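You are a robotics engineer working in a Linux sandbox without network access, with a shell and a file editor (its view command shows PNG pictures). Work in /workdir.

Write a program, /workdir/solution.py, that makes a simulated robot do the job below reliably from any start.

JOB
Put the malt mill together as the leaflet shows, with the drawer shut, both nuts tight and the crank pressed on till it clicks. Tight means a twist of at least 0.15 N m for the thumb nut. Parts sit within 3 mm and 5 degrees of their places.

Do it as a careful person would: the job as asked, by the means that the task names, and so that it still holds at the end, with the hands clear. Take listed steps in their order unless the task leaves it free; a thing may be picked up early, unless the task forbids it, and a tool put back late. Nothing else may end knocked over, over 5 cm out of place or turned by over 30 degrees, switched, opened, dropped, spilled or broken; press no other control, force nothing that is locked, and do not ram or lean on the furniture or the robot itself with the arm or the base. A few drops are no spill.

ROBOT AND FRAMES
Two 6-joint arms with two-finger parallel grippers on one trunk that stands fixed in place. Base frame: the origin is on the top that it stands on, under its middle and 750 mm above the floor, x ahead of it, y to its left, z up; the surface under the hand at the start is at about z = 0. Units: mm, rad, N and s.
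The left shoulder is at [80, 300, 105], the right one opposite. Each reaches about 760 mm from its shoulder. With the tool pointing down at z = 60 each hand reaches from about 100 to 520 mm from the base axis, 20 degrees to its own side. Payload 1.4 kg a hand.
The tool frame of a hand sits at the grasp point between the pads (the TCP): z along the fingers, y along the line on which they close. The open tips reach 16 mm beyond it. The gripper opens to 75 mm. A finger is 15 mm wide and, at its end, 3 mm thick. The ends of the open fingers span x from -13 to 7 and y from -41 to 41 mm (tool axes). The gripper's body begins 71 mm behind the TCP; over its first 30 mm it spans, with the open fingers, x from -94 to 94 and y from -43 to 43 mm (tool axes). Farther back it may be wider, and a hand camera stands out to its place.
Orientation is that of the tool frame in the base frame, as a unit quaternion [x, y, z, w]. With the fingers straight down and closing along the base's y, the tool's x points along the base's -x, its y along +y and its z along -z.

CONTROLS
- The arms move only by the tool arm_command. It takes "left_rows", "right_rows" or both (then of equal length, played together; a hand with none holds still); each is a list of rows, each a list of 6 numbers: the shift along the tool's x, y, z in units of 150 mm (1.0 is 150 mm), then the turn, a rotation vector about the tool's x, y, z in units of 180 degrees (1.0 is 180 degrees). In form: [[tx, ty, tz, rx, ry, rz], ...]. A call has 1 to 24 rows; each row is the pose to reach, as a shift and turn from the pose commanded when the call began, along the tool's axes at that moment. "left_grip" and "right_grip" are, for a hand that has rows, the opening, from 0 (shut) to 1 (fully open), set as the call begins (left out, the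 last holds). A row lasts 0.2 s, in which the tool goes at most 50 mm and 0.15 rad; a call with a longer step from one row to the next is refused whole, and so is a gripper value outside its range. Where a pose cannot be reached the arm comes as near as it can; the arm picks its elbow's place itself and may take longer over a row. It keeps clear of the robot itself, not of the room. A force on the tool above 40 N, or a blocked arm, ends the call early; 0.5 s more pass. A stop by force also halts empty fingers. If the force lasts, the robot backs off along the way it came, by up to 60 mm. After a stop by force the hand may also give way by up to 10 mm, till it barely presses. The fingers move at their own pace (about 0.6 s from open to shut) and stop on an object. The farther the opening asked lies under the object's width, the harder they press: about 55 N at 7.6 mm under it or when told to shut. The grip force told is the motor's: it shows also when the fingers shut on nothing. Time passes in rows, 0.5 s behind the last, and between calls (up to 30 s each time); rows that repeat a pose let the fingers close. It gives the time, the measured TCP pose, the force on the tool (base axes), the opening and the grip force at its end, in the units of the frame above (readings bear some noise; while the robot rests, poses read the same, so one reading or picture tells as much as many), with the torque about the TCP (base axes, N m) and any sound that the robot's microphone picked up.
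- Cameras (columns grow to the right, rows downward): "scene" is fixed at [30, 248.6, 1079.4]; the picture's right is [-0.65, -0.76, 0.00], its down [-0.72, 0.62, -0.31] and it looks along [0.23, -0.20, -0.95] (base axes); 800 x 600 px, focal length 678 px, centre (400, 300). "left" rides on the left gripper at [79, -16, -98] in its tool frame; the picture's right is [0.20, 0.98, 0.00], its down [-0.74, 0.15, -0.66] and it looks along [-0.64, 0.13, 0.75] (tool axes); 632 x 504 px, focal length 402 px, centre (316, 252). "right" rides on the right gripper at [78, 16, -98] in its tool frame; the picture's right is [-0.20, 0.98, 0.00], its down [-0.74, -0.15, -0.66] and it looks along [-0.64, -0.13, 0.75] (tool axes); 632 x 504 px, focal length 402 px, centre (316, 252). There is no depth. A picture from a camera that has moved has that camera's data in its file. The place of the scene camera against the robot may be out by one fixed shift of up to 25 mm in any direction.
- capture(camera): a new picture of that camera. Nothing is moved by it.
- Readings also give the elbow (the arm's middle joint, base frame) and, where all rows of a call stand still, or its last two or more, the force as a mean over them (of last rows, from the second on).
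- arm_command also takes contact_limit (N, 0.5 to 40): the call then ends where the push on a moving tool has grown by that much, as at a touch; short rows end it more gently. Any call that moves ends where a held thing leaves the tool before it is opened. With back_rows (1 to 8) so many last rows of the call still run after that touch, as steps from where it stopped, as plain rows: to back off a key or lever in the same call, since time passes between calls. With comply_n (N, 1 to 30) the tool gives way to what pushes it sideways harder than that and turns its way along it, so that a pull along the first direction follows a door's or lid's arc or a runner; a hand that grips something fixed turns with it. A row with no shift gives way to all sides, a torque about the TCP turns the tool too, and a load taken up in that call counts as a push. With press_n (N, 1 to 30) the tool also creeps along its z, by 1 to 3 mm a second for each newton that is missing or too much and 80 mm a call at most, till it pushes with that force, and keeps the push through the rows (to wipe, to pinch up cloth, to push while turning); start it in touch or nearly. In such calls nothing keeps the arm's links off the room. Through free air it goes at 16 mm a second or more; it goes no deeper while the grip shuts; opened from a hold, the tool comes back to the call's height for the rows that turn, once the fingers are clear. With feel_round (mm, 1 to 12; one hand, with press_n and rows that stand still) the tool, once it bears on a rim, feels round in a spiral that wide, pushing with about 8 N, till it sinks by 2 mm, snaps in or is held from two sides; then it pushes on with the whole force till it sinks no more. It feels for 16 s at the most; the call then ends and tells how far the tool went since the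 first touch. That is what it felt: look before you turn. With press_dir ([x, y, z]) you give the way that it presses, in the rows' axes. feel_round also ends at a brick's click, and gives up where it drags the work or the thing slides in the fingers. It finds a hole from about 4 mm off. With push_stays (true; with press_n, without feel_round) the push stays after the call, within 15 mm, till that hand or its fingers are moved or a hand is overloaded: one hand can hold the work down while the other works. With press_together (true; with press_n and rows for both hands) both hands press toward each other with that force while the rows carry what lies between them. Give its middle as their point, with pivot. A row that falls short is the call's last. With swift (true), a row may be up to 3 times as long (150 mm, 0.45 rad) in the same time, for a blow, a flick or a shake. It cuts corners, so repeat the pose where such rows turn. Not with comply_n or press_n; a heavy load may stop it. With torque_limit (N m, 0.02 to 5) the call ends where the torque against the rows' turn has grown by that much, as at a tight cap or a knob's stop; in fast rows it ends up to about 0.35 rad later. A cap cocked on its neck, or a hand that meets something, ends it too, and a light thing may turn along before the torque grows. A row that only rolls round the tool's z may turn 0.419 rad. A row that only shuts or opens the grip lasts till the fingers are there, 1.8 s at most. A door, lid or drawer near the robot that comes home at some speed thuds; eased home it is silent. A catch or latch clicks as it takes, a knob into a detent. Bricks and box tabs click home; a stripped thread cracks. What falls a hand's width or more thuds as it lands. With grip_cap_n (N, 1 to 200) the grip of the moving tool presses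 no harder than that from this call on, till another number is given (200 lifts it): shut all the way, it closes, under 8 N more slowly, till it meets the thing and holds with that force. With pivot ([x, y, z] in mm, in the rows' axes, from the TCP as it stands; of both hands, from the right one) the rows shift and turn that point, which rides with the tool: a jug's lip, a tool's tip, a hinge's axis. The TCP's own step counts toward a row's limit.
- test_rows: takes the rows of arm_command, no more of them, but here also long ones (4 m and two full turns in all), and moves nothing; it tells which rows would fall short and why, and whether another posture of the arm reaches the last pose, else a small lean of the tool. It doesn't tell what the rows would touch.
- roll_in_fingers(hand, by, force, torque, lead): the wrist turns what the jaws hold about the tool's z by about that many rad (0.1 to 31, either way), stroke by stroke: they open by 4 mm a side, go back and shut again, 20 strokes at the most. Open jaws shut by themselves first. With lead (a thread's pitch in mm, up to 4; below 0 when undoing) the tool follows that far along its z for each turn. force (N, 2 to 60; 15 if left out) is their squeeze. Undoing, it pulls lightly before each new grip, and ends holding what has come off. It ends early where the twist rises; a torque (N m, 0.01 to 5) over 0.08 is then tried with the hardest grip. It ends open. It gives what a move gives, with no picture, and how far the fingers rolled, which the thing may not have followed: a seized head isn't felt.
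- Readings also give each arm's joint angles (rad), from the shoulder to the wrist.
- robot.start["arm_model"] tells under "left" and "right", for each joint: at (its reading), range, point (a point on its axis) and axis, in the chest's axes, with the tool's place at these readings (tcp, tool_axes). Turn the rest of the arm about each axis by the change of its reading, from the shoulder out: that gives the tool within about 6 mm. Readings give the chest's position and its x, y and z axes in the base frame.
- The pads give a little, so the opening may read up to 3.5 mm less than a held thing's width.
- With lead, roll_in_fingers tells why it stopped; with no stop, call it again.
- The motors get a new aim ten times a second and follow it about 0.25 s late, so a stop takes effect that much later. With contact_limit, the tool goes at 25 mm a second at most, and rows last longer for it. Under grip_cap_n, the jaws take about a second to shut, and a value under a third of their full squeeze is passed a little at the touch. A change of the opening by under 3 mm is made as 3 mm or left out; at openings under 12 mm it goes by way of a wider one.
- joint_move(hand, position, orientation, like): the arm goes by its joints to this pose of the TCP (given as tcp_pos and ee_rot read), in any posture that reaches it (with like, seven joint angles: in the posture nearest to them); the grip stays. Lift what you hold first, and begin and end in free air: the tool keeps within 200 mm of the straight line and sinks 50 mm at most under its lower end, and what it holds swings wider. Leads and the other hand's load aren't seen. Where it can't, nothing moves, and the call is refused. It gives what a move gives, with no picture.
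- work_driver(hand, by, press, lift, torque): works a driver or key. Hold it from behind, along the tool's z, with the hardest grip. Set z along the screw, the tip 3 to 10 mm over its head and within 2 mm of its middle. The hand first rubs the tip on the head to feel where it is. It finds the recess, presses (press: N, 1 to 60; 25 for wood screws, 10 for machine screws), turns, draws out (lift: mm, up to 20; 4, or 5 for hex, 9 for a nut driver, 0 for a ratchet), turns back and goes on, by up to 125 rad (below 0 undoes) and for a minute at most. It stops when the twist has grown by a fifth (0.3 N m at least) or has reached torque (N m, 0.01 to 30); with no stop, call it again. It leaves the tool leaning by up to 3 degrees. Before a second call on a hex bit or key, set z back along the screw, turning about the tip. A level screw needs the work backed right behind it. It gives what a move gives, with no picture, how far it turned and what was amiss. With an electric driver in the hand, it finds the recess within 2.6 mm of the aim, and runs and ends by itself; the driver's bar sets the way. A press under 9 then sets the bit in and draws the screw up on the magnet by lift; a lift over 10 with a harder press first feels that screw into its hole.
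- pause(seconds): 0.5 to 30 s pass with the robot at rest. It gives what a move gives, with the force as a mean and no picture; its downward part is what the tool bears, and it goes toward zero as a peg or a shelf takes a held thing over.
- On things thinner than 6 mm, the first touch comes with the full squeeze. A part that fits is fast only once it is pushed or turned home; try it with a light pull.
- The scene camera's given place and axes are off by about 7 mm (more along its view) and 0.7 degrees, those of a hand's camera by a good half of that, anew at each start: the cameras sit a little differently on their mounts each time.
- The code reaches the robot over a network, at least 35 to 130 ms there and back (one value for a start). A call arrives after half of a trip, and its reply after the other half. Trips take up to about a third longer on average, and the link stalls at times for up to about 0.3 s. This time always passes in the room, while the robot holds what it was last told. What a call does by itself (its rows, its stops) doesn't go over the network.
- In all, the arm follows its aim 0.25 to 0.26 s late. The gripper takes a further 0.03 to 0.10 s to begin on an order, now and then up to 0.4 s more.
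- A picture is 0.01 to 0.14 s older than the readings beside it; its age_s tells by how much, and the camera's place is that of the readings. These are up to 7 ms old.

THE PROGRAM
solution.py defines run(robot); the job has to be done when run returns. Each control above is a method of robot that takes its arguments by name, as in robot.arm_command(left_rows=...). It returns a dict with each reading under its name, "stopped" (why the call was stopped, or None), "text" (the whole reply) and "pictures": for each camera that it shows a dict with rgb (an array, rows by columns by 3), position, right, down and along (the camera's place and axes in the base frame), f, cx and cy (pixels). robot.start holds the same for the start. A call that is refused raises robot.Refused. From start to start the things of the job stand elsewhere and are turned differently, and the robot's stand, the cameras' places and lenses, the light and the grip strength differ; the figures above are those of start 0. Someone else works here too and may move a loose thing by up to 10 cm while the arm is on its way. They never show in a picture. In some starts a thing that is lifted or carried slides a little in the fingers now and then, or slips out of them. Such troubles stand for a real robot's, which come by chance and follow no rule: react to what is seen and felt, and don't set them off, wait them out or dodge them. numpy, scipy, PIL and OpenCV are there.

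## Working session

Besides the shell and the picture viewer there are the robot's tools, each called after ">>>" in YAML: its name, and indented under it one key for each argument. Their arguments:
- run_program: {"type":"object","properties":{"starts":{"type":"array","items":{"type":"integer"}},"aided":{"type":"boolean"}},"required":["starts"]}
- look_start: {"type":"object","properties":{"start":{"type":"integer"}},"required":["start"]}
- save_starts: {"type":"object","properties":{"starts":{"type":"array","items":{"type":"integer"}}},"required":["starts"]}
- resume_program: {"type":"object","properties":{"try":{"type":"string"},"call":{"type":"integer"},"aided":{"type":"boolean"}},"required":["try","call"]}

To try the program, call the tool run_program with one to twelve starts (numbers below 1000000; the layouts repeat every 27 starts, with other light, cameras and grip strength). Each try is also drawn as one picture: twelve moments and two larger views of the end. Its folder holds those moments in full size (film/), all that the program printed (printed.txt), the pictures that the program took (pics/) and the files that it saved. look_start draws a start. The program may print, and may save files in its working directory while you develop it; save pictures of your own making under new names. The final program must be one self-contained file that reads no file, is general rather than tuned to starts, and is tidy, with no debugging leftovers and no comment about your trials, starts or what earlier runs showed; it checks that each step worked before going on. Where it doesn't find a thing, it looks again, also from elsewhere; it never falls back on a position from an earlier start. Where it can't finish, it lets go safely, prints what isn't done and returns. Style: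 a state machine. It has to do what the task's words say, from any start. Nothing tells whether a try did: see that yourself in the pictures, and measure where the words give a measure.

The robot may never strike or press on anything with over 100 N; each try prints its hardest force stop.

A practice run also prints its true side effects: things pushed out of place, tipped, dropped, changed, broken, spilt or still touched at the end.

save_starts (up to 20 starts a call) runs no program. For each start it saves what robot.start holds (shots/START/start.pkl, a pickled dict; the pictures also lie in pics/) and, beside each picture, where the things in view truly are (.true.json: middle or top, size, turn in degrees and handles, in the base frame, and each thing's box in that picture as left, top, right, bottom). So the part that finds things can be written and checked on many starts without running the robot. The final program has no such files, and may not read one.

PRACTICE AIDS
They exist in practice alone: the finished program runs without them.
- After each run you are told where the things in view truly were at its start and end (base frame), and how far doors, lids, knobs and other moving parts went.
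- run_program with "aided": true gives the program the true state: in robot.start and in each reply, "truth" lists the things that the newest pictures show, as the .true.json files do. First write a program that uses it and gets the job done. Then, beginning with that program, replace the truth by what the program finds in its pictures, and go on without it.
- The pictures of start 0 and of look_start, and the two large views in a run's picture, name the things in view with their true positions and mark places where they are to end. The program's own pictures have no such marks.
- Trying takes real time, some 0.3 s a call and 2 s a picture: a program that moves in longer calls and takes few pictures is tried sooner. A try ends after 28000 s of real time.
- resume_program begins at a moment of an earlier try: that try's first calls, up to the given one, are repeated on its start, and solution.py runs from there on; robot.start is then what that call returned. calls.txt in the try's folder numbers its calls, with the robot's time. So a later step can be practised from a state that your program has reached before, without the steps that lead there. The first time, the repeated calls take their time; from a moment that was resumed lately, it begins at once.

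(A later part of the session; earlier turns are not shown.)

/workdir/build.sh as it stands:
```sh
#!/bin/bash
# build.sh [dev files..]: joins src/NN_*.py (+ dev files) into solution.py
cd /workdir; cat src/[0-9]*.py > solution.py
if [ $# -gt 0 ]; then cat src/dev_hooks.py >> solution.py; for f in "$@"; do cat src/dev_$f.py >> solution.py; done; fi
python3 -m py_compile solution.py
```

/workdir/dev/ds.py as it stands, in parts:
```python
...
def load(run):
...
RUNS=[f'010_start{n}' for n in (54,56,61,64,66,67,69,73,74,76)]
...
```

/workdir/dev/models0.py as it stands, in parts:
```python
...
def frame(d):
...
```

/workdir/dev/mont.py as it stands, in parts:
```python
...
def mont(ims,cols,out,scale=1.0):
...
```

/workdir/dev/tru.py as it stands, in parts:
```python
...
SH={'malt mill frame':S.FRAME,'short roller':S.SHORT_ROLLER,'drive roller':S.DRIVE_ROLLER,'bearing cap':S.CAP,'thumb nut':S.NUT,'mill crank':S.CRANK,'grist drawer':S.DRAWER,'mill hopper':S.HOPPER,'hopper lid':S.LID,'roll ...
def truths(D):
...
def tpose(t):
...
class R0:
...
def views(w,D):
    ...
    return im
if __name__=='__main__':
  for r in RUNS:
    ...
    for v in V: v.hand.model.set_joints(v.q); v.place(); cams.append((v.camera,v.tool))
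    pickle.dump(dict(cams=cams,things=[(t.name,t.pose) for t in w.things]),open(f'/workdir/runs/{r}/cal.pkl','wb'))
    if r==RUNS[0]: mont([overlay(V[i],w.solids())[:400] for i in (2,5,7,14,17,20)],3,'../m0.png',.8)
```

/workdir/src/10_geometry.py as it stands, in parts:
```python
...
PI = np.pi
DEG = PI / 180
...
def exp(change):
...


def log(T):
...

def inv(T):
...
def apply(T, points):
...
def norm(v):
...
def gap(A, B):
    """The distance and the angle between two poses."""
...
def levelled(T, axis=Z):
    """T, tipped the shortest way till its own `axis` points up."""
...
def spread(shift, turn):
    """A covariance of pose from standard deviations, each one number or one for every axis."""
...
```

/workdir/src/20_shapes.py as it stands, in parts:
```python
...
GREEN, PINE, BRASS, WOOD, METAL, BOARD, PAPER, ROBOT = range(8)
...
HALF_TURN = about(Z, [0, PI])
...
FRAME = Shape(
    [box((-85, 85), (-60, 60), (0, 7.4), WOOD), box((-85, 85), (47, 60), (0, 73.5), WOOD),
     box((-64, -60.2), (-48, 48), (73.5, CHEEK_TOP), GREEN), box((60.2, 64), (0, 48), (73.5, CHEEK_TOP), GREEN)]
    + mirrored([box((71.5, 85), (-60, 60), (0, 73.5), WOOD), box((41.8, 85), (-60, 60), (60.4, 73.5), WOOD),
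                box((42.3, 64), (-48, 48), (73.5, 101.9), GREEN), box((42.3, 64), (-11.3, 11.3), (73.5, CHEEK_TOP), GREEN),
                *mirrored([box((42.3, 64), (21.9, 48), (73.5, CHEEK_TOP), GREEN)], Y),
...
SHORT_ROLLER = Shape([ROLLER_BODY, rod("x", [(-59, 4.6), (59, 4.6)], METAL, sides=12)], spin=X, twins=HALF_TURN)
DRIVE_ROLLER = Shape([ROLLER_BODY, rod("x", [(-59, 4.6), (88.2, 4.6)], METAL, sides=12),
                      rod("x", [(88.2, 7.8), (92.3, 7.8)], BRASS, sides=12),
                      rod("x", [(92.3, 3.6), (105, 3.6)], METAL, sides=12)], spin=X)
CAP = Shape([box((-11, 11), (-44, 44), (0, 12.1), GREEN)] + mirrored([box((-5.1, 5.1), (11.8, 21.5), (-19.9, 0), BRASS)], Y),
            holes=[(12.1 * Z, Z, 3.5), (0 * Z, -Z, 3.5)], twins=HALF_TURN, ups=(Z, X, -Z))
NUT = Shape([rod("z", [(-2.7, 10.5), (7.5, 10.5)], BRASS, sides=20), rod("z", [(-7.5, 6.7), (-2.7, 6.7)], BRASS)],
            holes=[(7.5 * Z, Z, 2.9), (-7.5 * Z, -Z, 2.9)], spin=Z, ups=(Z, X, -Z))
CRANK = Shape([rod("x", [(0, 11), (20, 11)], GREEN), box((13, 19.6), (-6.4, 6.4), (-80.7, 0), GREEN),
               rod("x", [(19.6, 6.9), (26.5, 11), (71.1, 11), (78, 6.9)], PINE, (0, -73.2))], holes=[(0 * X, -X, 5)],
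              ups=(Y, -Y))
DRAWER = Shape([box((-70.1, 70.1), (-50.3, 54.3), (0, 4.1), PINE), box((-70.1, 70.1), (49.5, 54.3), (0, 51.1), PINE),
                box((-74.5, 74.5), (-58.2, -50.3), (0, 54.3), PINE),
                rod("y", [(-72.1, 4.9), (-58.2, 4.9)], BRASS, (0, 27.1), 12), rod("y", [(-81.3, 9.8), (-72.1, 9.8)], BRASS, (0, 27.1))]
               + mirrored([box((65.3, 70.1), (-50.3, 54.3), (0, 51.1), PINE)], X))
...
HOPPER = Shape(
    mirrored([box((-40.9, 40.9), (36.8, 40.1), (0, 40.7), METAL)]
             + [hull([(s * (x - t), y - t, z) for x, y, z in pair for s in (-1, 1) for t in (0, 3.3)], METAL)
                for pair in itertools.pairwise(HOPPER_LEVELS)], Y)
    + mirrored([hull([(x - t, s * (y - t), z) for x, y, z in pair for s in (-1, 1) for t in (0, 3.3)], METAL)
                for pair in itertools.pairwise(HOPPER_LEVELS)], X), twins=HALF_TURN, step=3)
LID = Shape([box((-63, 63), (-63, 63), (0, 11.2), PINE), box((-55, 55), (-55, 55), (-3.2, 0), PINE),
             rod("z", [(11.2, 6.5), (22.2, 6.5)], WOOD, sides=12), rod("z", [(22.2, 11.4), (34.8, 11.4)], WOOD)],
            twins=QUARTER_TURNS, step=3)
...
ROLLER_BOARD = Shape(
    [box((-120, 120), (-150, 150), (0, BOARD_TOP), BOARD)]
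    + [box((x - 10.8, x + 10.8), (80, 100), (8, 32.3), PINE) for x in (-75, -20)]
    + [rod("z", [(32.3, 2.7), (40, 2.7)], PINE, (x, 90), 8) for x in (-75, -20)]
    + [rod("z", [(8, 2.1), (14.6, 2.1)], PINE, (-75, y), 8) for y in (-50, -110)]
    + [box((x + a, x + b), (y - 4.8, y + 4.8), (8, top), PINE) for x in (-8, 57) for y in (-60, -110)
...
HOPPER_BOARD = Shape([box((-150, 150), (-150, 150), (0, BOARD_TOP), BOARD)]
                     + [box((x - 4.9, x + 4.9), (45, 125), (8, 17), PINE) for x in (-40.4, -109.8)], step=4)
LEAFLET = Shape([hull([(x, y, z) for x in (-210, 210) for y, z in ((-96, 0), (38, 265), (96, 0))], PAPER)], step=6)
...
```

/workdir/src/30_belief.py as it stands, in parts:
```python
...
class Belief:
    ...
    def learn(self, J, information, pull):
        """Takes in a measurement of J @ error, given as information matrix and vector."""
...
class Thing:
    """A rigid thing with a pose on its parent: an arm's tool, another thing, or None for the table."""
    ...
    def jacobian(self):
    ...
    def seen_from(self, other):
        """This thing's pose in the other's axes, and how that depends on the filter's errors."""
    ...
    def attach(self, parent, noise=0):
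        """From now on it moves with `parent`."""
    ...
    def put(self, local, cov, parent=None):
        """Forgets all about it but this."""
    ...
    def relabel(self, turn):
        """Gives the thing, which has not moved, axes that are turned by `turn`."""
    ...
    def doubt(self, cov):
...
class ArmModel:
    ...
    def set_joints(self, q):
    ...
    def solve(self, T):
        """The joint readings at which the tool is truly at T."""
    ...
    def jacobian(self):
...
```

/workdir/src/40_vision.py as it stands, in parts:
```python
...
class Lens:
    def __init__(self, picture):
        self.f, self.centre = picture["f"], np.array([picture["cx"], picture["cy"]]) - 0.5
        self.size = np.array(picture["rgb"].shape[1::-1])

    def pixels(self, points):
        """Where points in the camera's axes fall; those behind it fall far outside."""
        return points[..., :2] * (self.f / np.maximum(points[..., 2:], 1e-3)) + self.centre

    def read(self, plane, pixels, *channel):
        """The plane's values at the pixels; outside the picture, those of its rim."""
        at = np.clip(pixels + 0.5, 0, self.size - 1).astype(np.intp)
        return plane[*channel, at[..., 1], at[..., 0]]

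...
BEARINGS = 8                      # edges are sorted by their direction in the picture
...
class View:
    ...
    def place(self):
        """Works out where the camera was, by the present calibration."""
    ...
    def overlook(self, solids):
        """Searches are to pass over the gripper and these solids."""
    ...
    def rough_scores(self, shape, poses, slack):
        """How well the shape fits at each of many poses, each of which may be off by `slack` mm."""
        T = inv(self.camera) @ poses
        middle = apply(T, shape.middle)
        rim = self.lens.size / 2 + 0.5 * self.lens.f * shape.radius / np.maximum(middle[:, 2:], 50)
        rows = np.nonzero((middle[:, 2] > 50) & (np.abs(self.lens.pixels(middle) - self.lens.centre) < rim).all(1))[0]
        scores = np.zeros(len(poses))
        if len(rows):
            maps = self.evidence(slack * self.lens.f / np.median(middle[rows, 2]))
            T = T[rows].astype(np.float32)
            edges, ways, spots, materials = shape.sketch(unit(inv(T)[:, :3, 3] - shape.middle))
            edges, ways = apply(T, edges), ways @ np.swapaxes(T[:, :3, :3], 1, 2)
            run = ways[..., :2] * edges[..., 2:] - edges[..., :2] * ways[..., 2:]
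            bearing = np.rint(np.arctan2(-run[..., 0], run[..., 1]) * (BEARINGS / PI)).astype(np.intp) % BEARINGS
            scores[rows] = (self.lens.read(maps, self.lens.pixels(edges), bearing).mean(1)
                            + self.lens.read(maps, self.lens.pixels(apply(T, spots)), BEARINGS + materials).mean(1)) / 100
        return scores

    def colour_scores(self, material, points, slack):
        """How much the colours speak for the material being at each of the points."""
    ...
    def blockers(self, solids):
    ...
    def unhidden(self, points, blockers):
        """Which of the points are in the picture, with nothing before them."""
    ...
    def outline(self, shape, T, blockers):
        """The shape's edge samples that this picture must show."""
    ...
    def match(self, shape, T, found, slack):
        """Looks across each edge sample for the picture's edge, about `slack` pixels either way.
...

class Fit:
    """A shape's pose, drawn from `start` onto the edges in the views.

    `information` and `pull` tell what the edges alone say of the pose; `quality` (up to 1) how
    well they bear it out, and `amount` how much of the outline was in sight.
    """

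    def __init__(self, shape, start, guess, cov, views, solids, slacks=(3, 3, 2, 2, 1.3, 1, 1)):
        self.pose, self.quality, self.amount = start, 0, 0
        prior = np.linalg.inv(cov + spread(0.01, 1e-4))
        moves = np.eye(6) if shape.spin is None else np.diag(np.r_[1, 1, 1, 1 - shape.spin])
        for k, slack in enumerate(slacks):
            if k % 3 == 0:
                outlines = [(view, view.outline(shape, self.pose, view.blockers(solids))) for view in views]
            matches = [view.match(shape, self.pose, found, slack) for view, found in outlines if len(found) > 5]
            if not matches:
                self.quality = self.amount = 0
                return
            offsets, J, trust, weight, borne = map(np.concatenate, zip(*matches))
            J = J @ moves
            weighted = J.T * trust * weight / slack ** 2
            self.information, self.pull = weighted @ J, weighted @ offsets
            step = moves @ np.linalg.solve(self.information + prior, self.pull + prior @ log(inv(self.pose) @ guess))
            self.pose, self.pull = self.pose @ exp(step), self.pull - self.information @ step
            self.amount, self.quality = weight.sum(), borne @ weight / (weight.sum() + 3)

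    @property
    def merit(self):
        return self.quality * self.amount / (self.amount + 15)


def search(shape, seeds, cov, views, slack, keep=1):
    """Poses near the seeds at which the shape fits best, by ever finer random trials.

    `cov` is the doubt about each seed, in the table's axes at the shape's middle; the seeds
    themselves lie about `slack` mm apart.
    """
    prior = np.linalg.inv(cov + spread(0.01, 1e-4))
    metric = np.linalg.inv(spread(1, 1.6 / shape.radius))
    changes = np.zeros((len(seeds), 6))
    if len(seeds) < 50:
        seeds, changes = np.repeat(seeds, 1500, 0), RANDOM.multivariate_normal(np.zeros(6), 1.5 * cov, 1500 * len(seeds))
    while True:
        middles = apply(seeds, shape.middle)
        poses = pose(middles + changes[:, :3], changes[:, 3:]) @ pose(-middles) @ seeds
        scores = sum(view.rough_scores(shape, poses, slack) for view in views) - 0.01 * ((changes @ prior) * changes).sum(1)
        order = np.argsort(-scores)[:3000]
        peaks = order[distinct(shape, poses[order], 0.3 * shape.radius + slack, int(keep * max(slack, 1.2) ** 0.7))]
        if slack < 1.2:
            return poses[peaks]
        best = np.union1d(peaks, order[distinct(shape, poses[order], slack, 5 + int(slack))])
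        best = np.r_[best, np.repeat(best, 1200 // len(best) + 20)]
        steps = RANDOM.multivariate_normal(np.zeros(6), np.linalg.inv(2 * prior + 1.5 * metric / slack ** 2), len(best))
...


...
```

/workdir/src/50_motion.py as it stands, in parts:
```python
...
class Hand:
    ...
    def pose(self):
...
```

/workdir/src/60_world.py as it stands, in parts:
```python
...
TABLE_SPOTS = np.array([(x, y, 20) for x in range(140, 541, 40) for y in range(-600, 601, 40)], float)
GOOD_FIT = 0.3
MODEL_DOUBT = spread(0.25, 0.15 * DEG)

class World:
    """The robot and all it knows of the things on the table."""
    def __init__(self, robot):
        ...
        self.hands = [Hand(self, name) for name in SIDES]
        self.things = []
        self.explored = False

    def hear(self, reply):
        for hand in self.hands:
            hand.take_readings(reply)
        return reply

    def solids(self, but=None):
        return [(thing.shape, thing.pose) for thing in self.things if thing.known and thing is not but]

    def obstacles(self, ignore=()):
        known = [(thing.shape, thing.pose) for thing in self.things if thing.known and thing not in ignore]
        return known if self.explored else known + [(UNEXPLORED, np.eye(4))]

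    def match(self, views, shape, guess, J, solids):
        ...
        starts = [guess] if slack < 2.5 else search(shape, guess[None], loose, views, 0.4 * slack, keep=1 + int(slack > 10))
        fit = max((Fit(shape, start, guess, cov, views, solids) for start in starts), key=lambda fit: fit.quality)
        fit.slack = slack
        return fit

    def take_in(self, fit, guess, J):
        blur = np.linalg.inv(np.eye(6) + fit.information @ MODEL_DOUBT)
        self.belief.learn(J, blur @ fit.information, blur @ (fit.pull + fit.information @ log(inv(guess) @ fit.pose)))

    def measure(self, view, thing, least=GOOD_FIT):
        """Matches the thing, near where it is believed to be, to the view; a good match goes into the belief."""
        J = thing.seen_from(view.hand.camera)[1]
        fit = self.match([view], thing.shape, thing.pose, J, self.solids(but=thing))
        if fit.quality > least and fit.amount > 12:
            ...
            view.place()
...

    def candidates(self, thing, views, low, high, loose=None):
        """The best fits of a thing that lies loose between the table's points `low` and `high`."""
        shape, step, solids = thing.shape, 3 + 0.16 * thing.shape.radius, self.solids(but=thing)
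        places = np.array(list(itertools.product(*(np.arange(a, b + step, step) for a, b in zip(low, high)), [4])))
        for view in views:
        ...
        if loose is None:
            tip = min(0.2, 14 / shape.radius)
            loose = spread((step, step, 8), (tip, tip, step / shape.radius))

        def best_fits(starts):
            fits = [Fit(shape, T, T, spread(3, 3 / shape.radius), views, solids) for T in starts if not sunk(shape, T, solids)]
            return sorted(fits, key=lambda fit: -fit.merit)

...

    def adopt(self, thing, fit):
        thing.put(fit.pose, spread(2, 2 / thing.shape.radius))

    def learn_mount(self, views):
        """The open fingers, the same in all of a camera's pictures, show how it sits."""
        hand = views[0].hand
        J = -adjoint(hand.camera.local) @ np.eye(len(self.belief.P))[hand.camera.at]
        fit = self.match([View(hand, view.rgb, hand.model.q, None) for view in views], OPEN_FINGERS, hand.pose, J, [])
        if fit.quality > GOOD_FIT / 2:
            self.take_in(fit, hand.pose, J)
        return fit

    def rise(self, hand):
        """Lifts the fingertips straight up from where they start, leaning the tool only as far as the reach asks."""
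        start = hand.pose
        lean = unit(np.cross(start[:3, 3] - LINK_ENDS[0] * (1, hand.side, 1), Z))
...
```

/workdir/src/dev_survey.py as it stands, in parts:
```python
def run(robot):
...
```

```bash
cd /workdir; python3 - <<'E'
p='src/60_world.py'; s=open(p).read()
s=s.replace('''        self.things = []
        self.explored = False
''','''        self.things = []
        self.frame, self.leaflet = self.add("frame", FRAME), self.add("leaflet", LEAFLET)
        self.drawer, self.lid, self.hopper = self.add("drawer", DRAWER), self.add("lid", LID), self.add("hopper", HOPPER)
        self.boards = [self.add("roller board", ROLLER_BOARD), self.add("hopper board", HOPPER_BOARD)]
        self.rollers = [self.add("drive roller", DRIVE_ROLLER), self.add("short roller", SHORT_ROLLER)]
        self.crank = self.add("crank", CRANK)
        self.caps = [self.add(f"cap {k}", CAP) for k in (1, 2)]
        self.nuts = [self.add(f"nut {k}", NUT) for k in (1, 2)]
        self.explored = False

    def add(self, name, shape):
        self.things.append(Thing(self.belief, name, shape))
        return self.things[-1]
''')
s=s.replace('''        J = thing.seen_from(view.hand.camera)[1]
        fit = self.match''','''        view.hand.model.set_joints(view.q)
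        view.place()
        J = thing.seen_from(view.hand.camera)[1]
        fit = self.match''')
a=s.index("    def adopt"); b=s.index("    def learn_mount")
s=s[:a]+'''    def adopt(self, thing, T):
        """Takes T as the thing's pose; the frame, the boards and the leaflet stand flat on the table."""
        if thing in (self.frame, self.leaflet, *self.boards):
            thing.put(levelled(pose((0, 0, -T[2, 3])) @ T), spread((4, 4, 0.3), np.array([0.05, 0.05, 2]) * DEG))
        else:
            thing.put(T, spread(2, 2 / thing.shape.radius))

    def find(self, thing, views, low=TABLE_LOW, high=TABLE_HIGH):
        thing.put(None, 0)
        fits = self.candidates(thing, views, low, high)
        if fits and fits[0].merit > (0.25 if thing.shape.radius < 100 else 0.12):
            self.adopt(thing, fits[0].pose)
        return thing.known

    def find_rollers(self, views):
        """The short roller's model fits both; the drive roller is the one on which the long shaft fits best."""
        drive, short = self.rollers
        drive.put(None, 0)
        drive.shape = SHORT_ROLLER
        found = self.find(short, views) and self.find(drive, views)
        drive.shape = DRIVE_ROLLER
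        if not found:
            for roller in self.rollers:
                roller.put(None, 0)
            return
        options = []
        for one, other in itertools.permutations((drive.pose, short.pose)):
            solids = [solid for solid in self.solids() if solid[0].spin is not X] + [(SHORT_ROLLER, other)]
            plain, *long = (Fit(shape, T, T, spread(3, 0.05), views, solids)
                            for shape, T in ((SHORT_ROLLER, one), (DRIVE_ROLLER, one), (DRIVE_ROLLER, one @ HALF_TURN[1])))
            options += [(fit.quality / max(plain.quality, 0.1), fit.pose, other) for fit in long]
        for roller, T in zip(self.rollers, max(options, key=lambda option: option[0])[1:]):
            self.adopt(roller, T)

    def share_seen(self, view, thing):
        return view.unhidden(apply(thing.pose, thing.shape.spots[::8]), view.blockers([])).mean()

    def calibrate(self, views, things, rounds):
        """Measures the things in all views, the clearest matches first; each round is (least share in sight, least quality)."""
        done = []
        for share, least in rounds:
            for view, thing in itertools.product(views, things):
                if thing.known and (view, thing) not in done and self.share_seen(view, thing) > share:
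                    if self.measure(view, thing, least).quality > least:
                        done.append((view, thing))
        for view in views:
            view.place()
        return done

    def first_sight(self, views):
        """Finds the frame while the arms are still far from calibrated, in whichever single view shows it best."""
        middle = TABLE_SPOTS[np.abs(TABLE_SPOTS[:, 1]) < 250] + 80 * Z
        best = sorted(views, key=lambda view: -np.maximum(view.colour_scores(GREEN, middle, 6), 0).sum())[:4]
        fits = [(fit, view) for view in best
                for fit in self.candidates(self.frame, [view], (200, -260), (500, 260), spread(20, (0.06, 0.06, 0.15)))[:1]]
        fit, view = max(fits, key=lambda pair: pair[0].merit * min(pair[0].amount, 200), default=(None, None))
        if fit and fit.quality > 0.35:
            self.adopt(self.frame, fit.pose)
            self.frame.doubt(spread((40, 40, 0), (0, 0, 0.15)))
            view.hand.model.set_joints(view.q)
            self.take_in(fit, self.frame.pose, self.frame.seen_from(view.hand.camera)[1])
        return self.frame.known

    def face_frame(self, views):
        """The frame looks much the same from behind; this settles which side is its front."""
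        front, back = (Fit(FRAME, T, T, spread(2, 0.02), views, self.solids(but=self.frame)) for T in self.frame.pose @ HALF_TURN)
        if back.quality > front.quality:
            self.frame.relabel(HALF_TURN[1])
        return abs(back.quality - front.quality)

'''+s[b:]
s=s.replace("GOOD_FIT = 0.3\n","TABLE_LOW, TABLE_HIGH = (100, -600), (560, 600)\nGOOD_FIT = 0.3\n")
open(p,'w').write(s)
E
./build.sh survey; cd dev; cat > det.py <<'E'
from tru import *
for r in [RUNS[int(a)] for a in sys.argv[1:]] or RUNS:
    D=load(r); w=S.World(R0(D)); V=views(w,D); TR=truths(D); t0=time.time()
    for h in w.hands: w.learn_mount([v for v in V if v.hand is h][::2])
    for v in V: v.place(); v.overlook([])
    print(r,w.first_sight(V),'%.0fs'%(time.time()-t0),end=' ')
    if not w.frame.known: continue
    done=w.calibrate(V,[w.frame],((.6,.45),(.45,.4),(.3,.4),(.25,.35)))
    print([sum(v.hand is h for v,_ in done) for h in w.hands],'face %.3f'%w.face_frame(V),'%.0fs'%(time.time()-t0),end=' ')
    w.find(w.leaflet,V,(520,-250),(720,250))
    for t in (w.drawer,w.lid,w.hopper,*w.boards): w.find(t,V)
    done=w.calibrate(V,[w.drawer,w.lid,w.hopper,*w.boards],((.3,.35),(.15,.3)))
    w.find_rollers(V)
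    for t in (w.crank,*w.caps,*w.nuts): w.find(t,V)
    print(len(done),'%.0fs'%(time.time()-t0))
    G=tpose([u for u in TR if 'frame' in u['name']][0])@inv(w.frame.pose); print('   gauge',log(G)*np.repeat([1,57.3],3),end=' ')
    if gap(G,np.eye(4))[1]>1: G=np.eye(4)
    for t in w.things[1:]:
        U=[u for u in TR if SH[u['name']] is t.shape]
        if not t.known: print(t.name,'NONE',[u['centre'] for u in U],end='; '); continue
        print(t.name[:1]+t.name[-2:],'%.1f'%min([np.linalg.norm(apply(G,t.middle)-u['centre']) for u in U] or [-1]),end='; ')
    print()
E
export OMP_NUM_THREADS=1 OPENBLAS_NUM_THREADS=1; python3 det.py 0 1 2 3 4 > a.txt & python3 det.py 5 6 7 8 9 > b.txt; wait; cat a.txt b.txt
```

```text
010_start54 True 6s [6, 5] face 0.042 8s 42 53s
   gauge [-12.68  -1.25  -0.4    0.03   0.     0.54] let 3.3; der 1.0; lid 3.1; her 1.6; rrd 1.9; hrd 1.6; der 2.3; ser 2.0; cnk 2.6; c 1 1.7; c 2 2.9; n 1 2.2; n 2 2.1; 
010_start56 True 6s [4, 6] face 0.022 8s 45 53s
   gauge [ 9.99 -3.63 -0.67 -0.   -0.01  0.25] let 7.2; der 1.0; lid 1.2; her 0.9; rrd 1.1; hrd 1.6; drive roller NONE [[288.0, -332.0, 30.0]]; short roller NONE [[265.0, -267.0, 30.0]]; cnk 1.1; c 1 0.2; c 2 0.9; n 1 1.9; n 2 2.3; 
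010_start61 True 5s [5, 5] face 0.009 7s 31 52s
   gauge [-5.18 -1.06 -0.32  0.04  0.   -0.88] leaflet NONE [[574.0, -37.0, 133.0]]; der 1.4; lid NONE [[440.0, 363.0, 29.0]]; her 1.2; rrd 2.7; hrd 5.5; drive roller NONE [[229.0, -384.0, 30.0]]; short roller NONE [[206.0, -319.0, 30.0]]; cnk 5.2; c 1 3.8; c 2 3.8; n 1 4.7; nut 2 NONE [[164.0, -436.0, 16.0], [266.0, -275.0, 16.0]]; 
010_start64 True 6s [4, 7] face 0.044 7s 42 55s
   gauge [ 3.74  2.38 -0.03  0.06 -0.02 -0.7 ] let 8.7; der 3.1; lid 3.2; her 1.8; rrd 1.9; hrd 2.2; der 3.7; ser 2.2; cnk 2.6; c 1 2.9; c 2 2.0; n 1 2.7; nut 2 NONE [[155.0, -221.0, 16.0], [272.0, -271.0, 16.0]]; 
010_start66 True 5s [3, 5] face 0.017 7s 34 51s
   gauge [-6.02 -2.86 -0.59  0.01 -0.01  0.56] let 15.1; der 2.4; lid NONE [[374.0, 305.0, 36.0]]; her 1.6; rrd 3.1; hrd 2.7; drive roller NONE [[239.0, -379.0, 30.0]]; short roller NONE [[216.0, -313.0, 30.0]]; cnk 3.5; c 1 2.4; c 2 20.6; n 1 2.1; nut 2 NONE [[142.0, -230.0, 9.0], [288.0, -219.0, 16.0]]; 
010_start67 True 6s [4, 5] face 0.018 8s 36 52s
   gauge [-9.05 -1.98 -0.33  0.01 -0.   -0.09] let 2.6; der 1.7; lid 1.8; her 2.2; rrd 1.8; hrd 2.0; drive roller NONE [[288.0, -282.0, 30.0]]; short roller NONE [[265.0, -217.0, 30.0]]; cnk 2.9; c 1 1.6; c 2 1.3; n 1 3.6; n 2 1.2; 
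010_start69 True 5s [5, 4] face 0.007 7s 35 53s
   gauge [-3.2  -1.59 -0.35  0.    0.   -0.22] let 2.2; der 1.7; lid 3.1; her 1.7; rrd 525.1; hrd 584.9; der 44.6; ser 3.1; crank NONE [[442.0, -244.0, 19.0]]; c 1 2.1; c 2 1.7; n 1 2.8; n 2 1.7; 
010_start73 True 6s [6, 6] face 0.008 8s 47 59s
   gauge [-3.01  4.32 -0.43 -0.02  0.02 -0.61] let 10.5; der 3.3; lid 4.0; her 1.5; rrd 2.4; hrd 3.4; drive roller NONE [[288.0, -332.0, 30.0]]; short roller NONE [[265.0, -267.0, 30.0]]; cnk 4.6; c 1 3.0; c 2 5.1; n 1 2.4; n 2 2.4; 
010_start74 True 6s [4, 4] face 0.021 7s 40 53s
   gauge [ 3.83 -0.97 -0.53 -0.   -0.01 -0.5 ] let 6.6; der 1.2; lid 2.0; her 1.7; rrd 1.7; hrd 2.3; drive roller NONE [[236.0, -333.0, 30.0]]; short roller NONE [[214.0, -268.0, 30.0]]; cnk 2.0; c 1 1.7; c 2 1.1; nut 1 NONE [[176.0, -141.0, 10.0], [304.0, -179.0, 16.0]]; nut 2 NONE [[176.0, -141.0, 10.0], [304.0, -179.0, 16.0]]; 
010_start76 True 5s [6, 5] face 0.003 7s 40 53s
   gauge [ 2.7  -3.24 -0.68  0.   -0.02  0.69] let 2.0; der 2.3; lid 3.3; her 2.1; rrd 1.9; hrd 3.3; der 3.1; ser 2.3; cnk 2.3; c 1 1.8; c 2 1.9; n 1 2.8; nut 2 NONE [[238.0, -43.0, 10.0], [339.0, -111.0, 16.0]]; 
```

```bash
cd /workdir; python3 - <<'E'
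p='src/40_vision.py'; s=open(p).read()
a=s.index("class Fit:"); b=s.index("def search(")
s=s[:a]+'''class Fit:
    """A shape's pose, drawn from `start` onto the edges in the views.

    Each view may differ from the common pose by `play` (a covariance), as no calibration is perfect.
    `information` and `pull` tell what the edges alone say of the pose; `quality` (up to 1) how
    well they bear it out, and `amount` how much of the outline was in sight.
    """

    def __init__(self, shape, start, guess, cov, views, solids, play, slacks=(3, 3, 2, 2, 1.3, 1, 1)):
        self.pose, self.quality, self.amount = start, 0, 0
        prior = np.linalg.inv(cov + spread(0.01, 1e-4))
        moves = np.eye(6) if shape.spin is None else np.diag(np.r_[1, 1, 1, 1 - shape.spin])
        own = {view: np.zeros(6) for view in views}
        for k, slack in enumerate(slacks):
            if k % 4 == 0:
                outlines = {view: view.outline(shape, self.pose, view.blockers(solids)) for view in own}
                own = {view: own[view] for view in sorted(own, key=lambda view: -len(outlines[view]))[:8] if len(outlines[view]) > 5}
            if not own:
                self.quality = self.amount = 0
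                return
            terms, borne, self.amount = {}, 0, 0
            for view in own:
                offsets, J, trust, weight, support = view.match(shape, self.pose @ exp(own[view]), outlines[view], slack)
                weighted = moves @ J.T * trust * weight / slack ** 2
                information = weighted @ J @ moves
                terms[view] = np.linalg.solve(np.eye(6) + information @ play, np.c_[information, weighted @ offsets + information @ own[view]])
                borne, self.amount = borne + support @ weight, self.amount + weight.sum()
            self.information, self.pull = np.split(sum(terms.values()), [6], axis=1)
            step = moves @ np.linalg.solve(self.information + prior, self.pull[:, 0] + prior @ log(inv(self.pose) @ guess))
            own = {view: moves @ play @ term @ np.r_[-step, 1] for view, term in terms.items()}
            self.pose, self.pull = self.pose @ exp(step), self.pull[:, 0] - self.information @ step
            self.quality = borne / (self.amount + 3)

    @property
    def merit(self):
        return self.quality * self.amount / (self.amount + 15)


'''+s[b:]
open(p,'w').write(s)
p='src/60_world.py'; s=open(p).read()
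s=s.replace('''        blur = np.linalg.inv(np.eye(6) + fit.information @ MODEL_DOUBT)
        self.belief.learn(J, blur @ fit.information, blur @ (fit.pull + fit.information @ log(inv(guess) @ fit.pose)))
''','''        self.belief.learn(J, fit.information, fit.pull + fit.information @ log(inv(guess) @ fit.pose))
''')
s=s.replace("Fit(shape, start, guess, cov, views, solids) for","Fit(shape, start, guess, cov, views, solids, MODEL_DOUBT) for")
s=s.replace("Fit(shape, T, T, spread(3, 3 / shape.radius), views, solids)","rough_fit(shape, T, views, solids)").replace("Fit(shape, T, T, spread(3, 0.05), views, solids)","rough_fit(shape, T, views, solids)").replace("Fit(FRAME, T, T, spread(2, 0.02), views, self.solids(but=self.frame))","rough_fit(FRAME, T, views, self.solids(but=self.frame))")
s+='''

def rough_fit(shape, T, views, solids):
    return Fit(shape, T, T, spread(3, 3 / shape.radius), views, solids, spread(1.2, 0.3 * DEG))
'''
s=s.replace('''        fits = self.candidates(thing, views, low, high)
''','''        fits = self.candidates(thing, views, low, high); thing.merits = [round(f.merit, 2) for f in fits[:3]]
''')
open(p,'w').write(s)
E
./build.sh survey; cd dev; python3 - <<'E'
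s=open('det.py').read()
s=s.replace("for t in (w.drawer,w.lid,w.hopper,*w.boards): w.find(t,V)","for t in (w.drawer,w.lid,w.hopper): w.find(t,V)\n    w.find(w.boards[0],V,(200,-450),(450,-100)); w.find(w.boards[1],V,(200,100),(450,450))")
s=s.replace("'NONE',","'NONE',t.merits,").replace("or [-1]),end","or [-1]),t.merits[0],end")
open('det.py','w').write(s)
E
export OMP_NUM_THREADS=1 OPENBLAS_NUM_THREADS=1; python3 det.py 0 1 2 3 4 > a.txt & python3 -m cProfile -o p.out det.py 5 6 7 8 9 > b.txt; wait; cat a.txt b.txt | sed 's/np.float64//g'; python3 -c "
import pstats; pstats.Stats('p.out').sort_stats('cumtime').print_stats(22)" | cut -c1-130 | tail -24
```

```text
010_start54 True 7s [6, 5] face 0.050 8s 21 55s
   gauge [-12.32 -17.76  -0.27   0.05  -0.     0.57] let 14.7 0.53; der 19.1 0.48; lid 15.7 0.44; her 13.9 0.55; rrd 3.4 0.34; hrd 15.3 0.43; der 4.2 0.48; ser 3.7 0.55; cnk 4.0 0.51; c 1 2.8 0.7; c 2 3.1 0.66; n 1 5.3 0.66; n 2 2.9 0.62; 
010_start56 True 5s [5, 5] face 0.025 7s 45 50s
   gauge [ 9.16 -3.25 -0.67 -0.   -0.    0.2 ] let 11.8 0.39; der 1.6 0.58; lid 1.8 0.56; her 1.0 0.58; rrd 1.4 0.36; hrd 1.8 0.45; der 3.9 0.46; ser 3.4 0.46; cnk 2.6 0.5; c 1 2.1 0.62; c 2 2.4 0.49; n 1 4.6 0.62; n 2 4.2 0.67; 
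010_start61 True 5s [5, 6] face 0.010 6s 41 47s
   gauge [-4.47 -0.38 -0.36  0.03  0.01 -0.68] let 1.7 0.34; der 1.3 0.56; lid 328.7 0.38; her 0.8 0.54; rrd 2.2 0.36; hrd 2.8 0.32; der 2.6 0.47; ser 2.1 0.53; cnk 2.5 0.51; c 1 1.3 0.66; c 2 2.7 0.64; n 1 2.1 0.54; nut 2 NONE [] [[164.0, -436.0, 16.0], [266.0, -275.0, 16.0]]; 
010_start64 True 5s [4, 7] face 0.036 7s 45 50s
   gauge [ 4.16  2.86 -0.55  0.01 -0.02 -0.66] let 3.4 0.26; der 1.3 0.52; lid 3.5 0.49; her 0.8 0.59; rrd 2.2 0.33; hrd 2.3 0.37; der 3.2 0.42; ser 2.7 0.49; cnk 3.0 0.57; c 1 2.7 0.7; c 2 2.3 0.68; n 1 3.5 0.64; nut 2 NONE [(0.08)] [[155.0, -221.0, 16.0], [272.0, -271.0, 16.0]]; 
010_start66 True 6s [3, 5] face 0.020 7s 42 48s
   gauge [-6.02 -2.52 -0.65 -0.   -0.01  0.59] let 16.6 0.4; der 2.4 0.55; lid 1.4 0.35; her 1.7 0.6; rrd 3.1 0.41; hrd 3.2 0.57; der 3.8 0.35; ser 3.6 0.39; cnk 4.0 0.48; c 1 3.6 0.68; c 2 6.5 0.5; n 1 3.0 0.63; nut 2 NONE [] [[142.0, -230.0, 9.0], [288.0, -219.0, 16.0]]; 
010_start67 True 7s [4, 5] face 0.004 8s 36 56s
   gauge [-9.94 -2.19 -0.34  0.02 -0.01 -0.16] let 3.5 0.55; der 1.7 0.44; lid 4.9 0.51; her 1.8 0.61; rrd 1.8 0.36; hrd 2.6 0.43; der 3.1 0.31; ser 3.2 0.37; cnk 3.5 0.5; c 1 1.2 0.67; c 2 1.8 0.66; n 1 3.3 0.59; n 2 1.9 0.38; 
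010_start69 True 6s [5, 4] face 0.020 7s 45 51s
   gauge [-3.96 -1.63 -0.5  -0.   -0.01 -0.21] let 2.4 0.5; der 1.5 0.6; lid 2.2 0.5; her 1.4 0.55; rrd 1.3 0.42; hrd 1.9 0.48; der 2.3 0.45; ser 2.0 0.46; cnk 1.7 0.47; c 1 1.0 0.65; c 2 2.4 0.58; n 1 3.6 0.65; n 2 2.9 0.63; 
010_start73 True 5s [6, 6] face 0.024 7s 47 54s
   gauge [-3.94  3.9  -0.39 -0.02  0.03 -0.67] let 8.6 0.46; der 3.4 0.54; lid 4.1 0.44; her 1.3 0.6; rrd 2.4 0.28; hrd 3.7 0.47; der 3.9 0.31; ser 2.9 0.39; cnk 4.5 0.49; c 1 2.4 0.61; c 2 5.2 0.5; n 1 2.4 0.55; n 2 2.4 0.35; 
010_start74 True 6s [4, 4] face 0.022 7s 41 52s
   gauge [ 3.76 -0.83 -0.53 -0.   -0.01 -0.48] let 4.9 0.43; der 1.2 0.57; lid 2.0 0.54; her 1.7 0.62; rrd 1.7 0.36; hrd 2.4 0.5; der 2.6 0.37; ser 1.5 0.42; cnk 2.4 0.52; c 1 1.8 0.67; c 2 1.1 0.63; nut 1 NONE [] [[176.0, -141.0, 10.0], [304.0, -179.0, 16.0]]; nut 2 NONE [] [[176.0, -141.0, 10.0], [304.0, -179.0, 16.0]]; 
010_start76 True 6s [6, 6] face 0.017 7s 38 48s
   gauge [ 2.35 -4.71 -0.73  0.02 -0.02  0.74] let 2.1 0.51; der 2.3 0.57; lid 3.0 0.48; her 1.9 0.57; rrd 1.7 0.37; hrd 2.7 0.44; der 2.5 0.45; ser 2.2 0.49; cnk 1.9 0.46; c 1 1.1 0.65; c 2 1.8 0.65; n 1 2.2 0.63; n 2 2.7 0.39; 
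    381/1    0.003    0.000  264.605  264.605 {built-in method builtins.exec}
        1    0.007    0.007  264.605  264.605 det.py:1(<module>)
       85    0.107    0.001  228.108    2.684 /workdir/solution.py:1103(candidates)
       65    0.001    0.000  215.424    3.314 /workdir/solution.py:1138(find)
    38610    0.467    0.000  194.743    0.005 {built-in method builtins.sum}
      482    1.348    0.003  190.950    0.396 /workdir/solution.py:789(search)
    29797    0.145    0.000  179.821    0.006 /workdir/solution.py:803(<genexpr>)
    27706   46.973    0.002  179.675    0.006 /workdir/solution.py:675(rough_scores)
      979    1.183    0.001   51.885    0.053 /workdir/solution.py:759(__init__)
      623    0.006    0.000   46.272    0.074 /workdir/solution.py:1248(rough_fit)
      150    0.004    0.000   41.776    0.279 /workdir/solution.py:1120(best_fits)
   209269   35.016    0.000   35.016    0.000 /workdir/solution.py:574(pixels)
    19731   15.081    0.001   34.939    0.002 /workdir/solution.py:664(evidence)
    36682   15.964    0.000   32.053    0.001 /workdir/solution.py:578(read)
    29526    9.196    0.000   27.126    0.001 /workdir/solution.py:719(match)
   452365   24.336    0.000   24.813    0.000 /workdir/solution.py:64(apply)
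        5    0.000    0.000   22.597    4.519 /workdir/solution.py:1145(find_rollers)
        5    0.001    0.000   20.322    4.064 /workdir/solution.py:1180(first_sight)
    15942    0.155    0.000   20.088    0.001 /workdir/solution.py:713(outline)
      338    0.010    0.000   19.357    0.057 /workdir/solution.py:1078(match)
  1009502   18.842    0.000   18.842    0.000 {method 'reduce' of 'numpy.ufunc' objects}
```

```bash
cd /workdir/dev; cat > t2.py <<'E'
from tru import *
r=RUNS[0]; D=load(r); w=S.World(R0(D)); V=views(w,D); C=pickle.load(open(f'/workdir/runs/{r}/cal.pkl','rb')); F=[T for n,T in C['things'] if 'frame' in n][0]
for h in w.hands: w.learn_mount([v for v in V if v.hand is h][::2])
for v in V: v.place(); v.overlook([])
m0=w.measure
def m(v,t,least):
    v.hand.model.set_joints(v.q); v.place(); cam=v.camera; f=m0(v,t,least); i=V.index(v); e=log(inv(inv(C['cams'][i][0])@F)@inv(cam)@f.pose)
    print(i,v.hand.name,'slack %.1f q %.2f a %d'%(f.slack,f.quality,f.amount),e*np.repeat([1,57.3],3),'OK' if f.quality>least else ''); return f
w.measure=m
w.first_sight(V); print(log(inv(F)@w.frame.pose))
done=w.calibrate(V,[w.frame],((.6,.45),(.45,.4),(.3,.4),(.25,.35)))
for h in w.hands: print('   ',np.degrees(h.model.errors[:10]),h.model.errors[10:13],np.degrees(h.model.errors[13:15]),log(inv(h.told_mount)@h.camera.local)*np.repeat([1,57.3],3))
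E
python3 t2.py
```

```text
[ 8.25 -4.15 -1.19  0.   -0.    0.02]
4 left slack 10.6 q 0.57 a 240 [-0.69 -0.84  1.04  0.01  0.04 -0.14] OK
5 left slack 3.2 q 0.56 a 103 [ 0.72  0.46  0.59 -0.11 -0.11  0.06] OK
6 left slack 3.6 q 0.54 a 250 [ 0.08  0.3  -0.16  0.14  0.01  0.02] OK
7 left slack 2.1 q 0.58 a 281 [-0.35 -0.61  0.1  -0.01 -0.1  -0.02] OK
8 left slack 3.3 q 0.54 a 236 [ 0.13 -0.44 -0.76  0.15  0.14  0.02] OK
13 right slack 42.7 q 0.57 a 214 [-0.14  0.76  0.76 -0.08  0.13  0.08] OK
15 right slack 5.5 q 0.55 a 317 [-0.02 -0.47  0.17 -0.15  0.12 -0.01] OK
22 right slack 3.9 q 0.47 a 166 [-0.08 -0.1   0.13 -0.3  -0.04 -0.21] OK
23 right slack 4.0 q 0.59 a 318 [-0.28 -0.3  -0.01 -0.18  0.13 -0.12] OK
3 left slack 2.4 q 0.62 a 159 [ 0.43 -0.01  1.49 -0.01 -0.25 -0.  ] OK
14 right slack 2.7 q 0.61 a 135 [ 1.02 -1.12 -0.34  0.08 -0.   -0.06] OK
    [-0.66 -0.5  -0.97 -1.52 -3.29 -2.77  0.08  0.14  0.09  1.1 ] [ 4.09  3.28 -0.4 ] [ 0.73 -0.4 ] [ 0.47  2.61 -6.99 -0.08 -0.07 -0.03]
    [ 0.32  0.28 -0.3  -4.72  0.64 -3.22  0.06  0.19  0.05 -0.01] [-8.47  0.16  2.81] [ 0.31 -0.4 ] [-2.31 -4.49  0.31 -0.48  0.16  0.09]
```

```bash
cd /workdir; python3 - <<'E'
p='src/60_world.py'; s=open(p).read()
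a=s.index("    def adopt"); b=s.index("    def find(")
s=s[:a]+'''    def adopt(self, thing, fit):
        """Takes the fit as the thing's pose, which is then only as sure as the camera that saw it best."""
        view = fit.views[0]
        view.hand.model.set_joints(view.q)
        thing.put(inv(view.camera) @ fit.pose, spread(1.5, 1.5 / thing.shape.radius), view.hand.camera)
        thing.attach(None)
        if thing in self.standing:
            self.stands_flat(thing)

    def stands_flat(self, thing):
        information = np.diag(np.array([0, 0, 1 / 0.3, 1 / (0.05 * DEG), 1 / (0.05 * DEG), 0]) ** 2)
        flat = levelled(pose((0, 0, -thing.pose[2, 3])) @ thing.pose)
        self.belief.learn(thing.jacobian(), information, information @ log(inv(thing.pose) @ flat))

'''+s[b:]
s=s.replace("        self.explored = False\n\n    def add","        self.standing = [self.frame, *self.boards]\n        self.explored = False\n\n    def add")
s=s.replace("            self.adopt(thing, fits[0].pose)\n","            self.adopt(thing, fits[0])\n")
s=s.replace("zip(low, high)), [4])))","zip(low, high)), [0 if thing in self.standing else 7])))")
s=s.replace('''            tip = min(0.2, 14 / shape.radius)
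            loose = spread((step, step, 8), (tip, tip, step / shape.radius))''','''            lift, tip = (2, 0.01) if thing in self.standing else (8, min(0.2, 14 / shape.radius))
            loose = spread((step, step, lift), (tip, tip, step / shape.radius))''')
a=s.index("        options = []\n"); b=s.index("    def share_seen")
s=s[:a]+'''        others = [(shape, T) for shape, T in self.solids() if shape.spin is not X]
        plain = [rough_fit(SHORT_ROLLER, roller.pose, views, others) for roller in self.rollers]
        long = [(rough_fit(DRIVE_ROLLER, plain[k].pose @ turn, views, others), k) for k in (0, 1) for turn in HALF_TURN]
        fit, k = max(long, key=lambda option: option[0].quality / max(plain[option[1]].quality, 0.1))
        self.adopt(drive, fit)
        self.adopt(short, plain[1 - k])

'''+s[b:]
a=s.index("            self.adopt(self.frame, fit.pose)"); b=s.index("        return self.frame.known")
s=s[:a]+"            self.adopt(self.frame, fit)\n"+s[b:]
s=s.replace('''        fits = [(fit, view) for view in best
                for fit in self.candidates(self.frame, [view], (200, -260), (500, 260), spread(20, (0.06, 0.06, 0.15)))[:1]]
        fit, view = max(fits, key=lambda pair: pair[0].merit * min(pair[0].amount, 200), default=(None, None))''','''        fits = [fit for view in best for fit in self.candidates(self.frame, [view], (200, -260), (500, 260), spread(20, (0.06, 0.06, 0.15)))]
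        fit = max(fits, key=lambda fit: fit.merit * min(fit.amount, 200), default=None)''')
s=s.replace('''        fit.slack = slack
        return fit
''','''        fit.slack = slack
        if fit.amount:
            off = log(inv(guess) @ fit.pose)
            if off @ np.linalg.solve(cov + np.linalg.inv(fit.information + np.linalg.inv(spread(100, 1))), off) > SURPRISE:
                fit.quality = 0
        return fit
''')
s=s.replace("GOOD_FIT = 0.3\n","GOOD_FIT = 0.3\nSURPRISE = 40     # a match farther than this from the belief (chi squared) is taken for a false one\n")
open(p,'w').write(s)
p='src/40_vision.py'; s=open(p).read()
s=s.replace("            self.quality = borne / (self.amount + 3)\n","            self.quality, self.views = borne / (self.amount + 3), list(own)\n")
s=s.replace("        return points[..., :2] * (self.f / np.maximum(points[..., 2:], 1e-3)) + self.centre","        scale = self.f / np.maximum(points[..., 2], 1e-3)\n        return np.stack([points[..., 0] * scale + self.centre[0], points[..., 1] * scale + self.centre[1]], -1)")
s=s.replace('''np.array([picture["cx"], picture["cy"]]) - 0.5''','''(picture["cx"] - 0.5, picture["cy"] - 0.5)''')
s=s.replace('''        at = np.clip(pixels + 0.5, 0, self.size - 1).astype(np.intp)
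        return plane[*channel, at[..., 1], at[..., 0]]''','''        column, row = (np.clip(pixels[..., k] + 0.5, 0, int(self.size[k]) - 1).astype(np.intp) for k in (0, 1))
        return plane[*channel, row, column]''')
s=s.replace('''            run = ways[..., :2] * edges[..., 2:] - edges[..., :2] * ways[..., 2:]
            bearing = np.rint(np.arctan2(-run[..., 0], run[..., 1]) * (BEARINGS / PI)).astype(np.intp) % BEARINGS''','''            right, down = (ways[..., k] * edges[..., 2] - edges[..., k] * ways[..., 2] for k in (0, 1))
            bearing = np.rint(np.arctan2(-right, down) * (BEARINGS / PI)).astype(np.intp) & (BEARINGS - 1)''')
s=s.replace("            edges, ways = apply(T, edges), ways @ np.swapaxes(T[:, :3, :3], 1, 2)\n","            edges, ways = apply(T, edges), ways @ np.swapaxes(T[:, :3, :3], 1, 2)\n")
open(p,'w').write(s)
E
./build.sh survey; cd dev; export OMP_NUM_THREADS=1 OPENBLAS_NUM_THREADS=1; python3 det.py 0 1 2 3 4 > a.txt & python3 det.py 5 6 7 8 9 > b.txt; wait; cat a.txt b.txt | sed 's/np.float64//g'
```

```text
010_start54 True 5s [6, 5] face 0.051 7s 40 34s
   gauge [-9.01  2.07  1.76  0.07 -0.03  0.57] let 4.5 0.53; der 1.6 0.57; lid 3.8 0.45; her 1.9 0.55; rrd 3.2 0.32; hrd 1.7 0.44; der 3.5 0.48; ser 3.2 0.55; cnk 3.2 0.48; c 1 2.1 0.7; c 2 2.6 0.66; n 1 4.7 0.65; n 2 2.8 0.62; 
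010_start56 True 5s [4, 6] face 0.024 6s 47 33s
   gauge [11.07 -1.6  -0.34  0.01 -0.    0.22] let 9.0 0.47; der 0.8 0.58; lid 1.2 0.56; her 0.8 0.54; rrd 1.0 0.35; hrd 1.4 0.44; der 2.6 0.45; ser 2.8 0.46; cnk 1.9 0.5; c 1 1.1 0.61; c 2 1.5 0.5; n 1 3.7 0.66; n 2 3.4 0.67; 
010_start61 True 4s [5, 6] face 0.005 5s 44 31s
   gauge [-5.79 -2.39  1.82 -0.03 -0.02 -0.77] let 50.1 0.23; der 1.7 0.57; lid 4.9 0.45; her 1.7 0.54; rrd 2.5 0.35; hrd 2.6 0.42; der 2.7 0.43; ser 2.9 0.54; cnk 3.3 0.5; c 1 1.3 0.66; c 2 2.7 0.62; n 1 2.5 0.53; nut 2 NONE [] [[164.0, -436.0, 16.0], [266.0, -275.0, 16.0]]; 
010_start64 True 4s [4, 7] face 0.040 5s 47 30s
   gauge [ 3.89  1.94 -0.27 -0.   -0.01 -0.64] let 11.8 0.28; der 1.3 0.52; lid 3.3 0.49; her 1.0 0.58; rrd 2.0 0.34; hrd 2.4 0.36; der 3.8 0.42; ser 2.8 0.48; cnk 2.9 0.57; c 1 2.9 0.7; c 2 2.5 0.68; n 1 2.7 0.64; nut 2 NONE [(0.18), (0.17), (0.16)] [[155.0, -221.0, 16.0], [272.0, -271.0, 16.0]]; 
010_start66 True 4s [3, 5] face 0.019 5s 40 29s
   gauge [-7.13 -4.13  0.21  0.03  0.01  0.47] let 15.4 0.4; der 2.5 0.55; lid 2.9 0.35; her 1.3 0.6; rrd 3.0 0.42; hrd 2.5 0.55; der 3.8 0.34; ser 3.5 0.39; cnk 3.5 0.54; c 1 2.5 0.69; c 2 4.8 0.55; n 1 2.7 0.63; nut 2 NONE [] [[142.0, -230.0, 9.0], [288.0, -219.0, 16.0]]; 
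010_start67 True 5s [4, 5] face 0.006 6s 36 34s
   gauge [-11.9    0.64   1.86   0.05   0.02  -0.19] let 5.0 0.55; der 2.6 0.57; lid 4.3 0.5; her 2.5 0.61; rrd 1.9 0.37; hrd 2.4 0.48; der 3.0 0.31; ser 2.4 0.36; cnk 3.3 0.5; c 1 1.7 0.66; c 2 1.8 0.66; n 1 2.8 0.6; n 2 1.5 0.38; 
010_start69 True 4s [5, 4] face 0.024 6s 44 31s
   gauge [-4.82  0.26 -0.38 -0.    0.   -0.15] let 1.9 0.58; der 1.9 0.6; lid 3.2 0.52; her 1.9 0.56; rrd 1.1 0.42; hrd 2.3 0.47; der 1.9 0.44; ser 1.8 0.46; cnk 1.0 0.47; c 1 0.6 0.64; c 2 1.8 0.58; n 1 3.1 0.65; n 2 2.3 0.63; 
010_start73 True 4s [6, 6] face 0.018 5s 42 32s
   gauge [-2.13  0.29  2.4  -0.04 -0.05 -0.92] let 21.5 0.38; der 4.9 0.53; lid 4.5 0.44; her 2.9 0.6; rrd 3.4 0.28; hrd 3.9 0.47; der 5.4 0.33; ser 3.5 0.35; cnk 5.4 0.5; c 1 4.3 0.63; c 2 6.9 0.51; n 1 3.9 0.48; nut 2 NONE [(0.23), (0.22), (0.21)] [[231.0, -139.0, 10.0], [308.0, -220.0, 16.0]]; 
010_start74 True 4s [4, 4] face 0.021 5s 42 31s
   gauge [ 5.06 -0.75 -0.57 -0.01 -0.02 -0.43] let 16.7 0.5; der 1.7 0.41; lid 2.7 0.54; her 2.0 0.62; rrd 1.5 0.35; hrd 2.6 0.51; der 2.2 0.4; ser 1.9 0.41; cnk 3.3 0.56; c 1 1.6 0.67; c 2 1.3 0.64; nut 1 NONE [] [[176.0, -141.0, 10.0], [304.0, -179.0, 16.0]]; nut 2 NONE [] [[176.0, -141.0, 10.0], [304.0, -179.0, 16.0]]; 
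010_start76 True 4s [6, 6] face 0.015 6s 39 31s
   gauge [ 4.92 -3.38 -0.19  0.02 -0.02  0.6 ] let 3.3 0.51; der 2.2 0.57; lid 2.9 0.48; her 1.8 0.57; rrd 1.8 0.36; hrd 2.2 0.43; der 2.5 0.45; ser 3.1 0.48; cnk 1.7 0.46; c 1 2.0 0.65; c 2 0.9 0.65; n 1 2.7 0.63; n 2 2.0 0.28; 
```

```bash
cd /workdir
python3 - <<'E'
p='src/60_world.py'; s=open(p).read()
a=s.index("        thing.attach(None)\n        if thing in self.standing"); b=s.index("    def find(")
s=s[:a]+'''        before = self.belief.P
        for _ in range(3 if thing in self.standing else 0):
            self.belief.P = before.copy()
            flat = levelled(pose((0, 0, -thing.pose[2, 3])) @ thing.pose)
            self.belief.learn(thing.jacobian(), FLATNESS, FLATNESS @ log(inv(thing.pose) @ flat))
        thing.attach(None)

'''+s[b:]
s=s.replace("GOOD_FIT = 0.3\n","FLATNESS = np.diag([0, 0, 1 / 0.3, 1 / (0.05 * DEG), 1 / (0.05 * DEG), 0]) ** 2\nGOOD_FIT = 0.3\n")
open(p,'w').write(s)
E
./build.sh survey; cd dev; cat > lay.py <<'E'
from tru import *
def layout(i):
    seen={}
    for k in (i,i+27):
        if k>=40: continue
        for c in ('scene','left','right'):
            for t in json.load(open(f'/workdir/shots/{k}/pics/000_{c}.true.json'))['things']:
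                if t['name'] in SH and not any(u['name']==t['name'] and np.linalg.norm(np.subtract(u['centre'],t['centre']))<15 for u in seen.values()): seen[len(seen)]=t
    return list(seen.values())
def topmap(solids,label='',sc=.26):
    im=np.full((int(760*sc),int(1200*sc),3),235,np.uint8); P=lambda p:np.c_[(600-p[:,1])*sc,(700-p[:,0])*sc].astype(np.int32)
    col={0:(60,140,40),1:(90,190,240),2:(0,170,200),3:(40,70,140),4:(140,140,140),5:(170,190,200),6:(255,255,255),7:(40,40,40)}
    pcs=[(apply(T,p),m) for sh,T in solids+[(S.FIXTURES,np.eye(4))] for p,m in zip(sh.pieces,sh.materials)]
    for p,m in sorted(pcs,key=lambda a:a[0][:,2].max()): cv2.fillConvexPoly(im,cv2.convexHull(P(p)),col[m])
    for sh,T in solids:
        if sh is S.FRAME: a=P(apply(T,np.array([[0,0,0],[0,-90,0.]]))); cv2.arrowedLine(im,tuple(a[0]),tuple(a[1]),(0,0,255),1)
    cv2.putText(im,label,(2,12),0,.45,(0,0,0)); im[:,0]=im[0]=0; return im
if __name__=='__main__':
    mont([topmap([(SH[t['name']],tpose(t)) for t in layout(i)],str(i)) for i in range(27)],5,'../m0.png',1)
E
python3 lay.py
```

```text
(no output)
```

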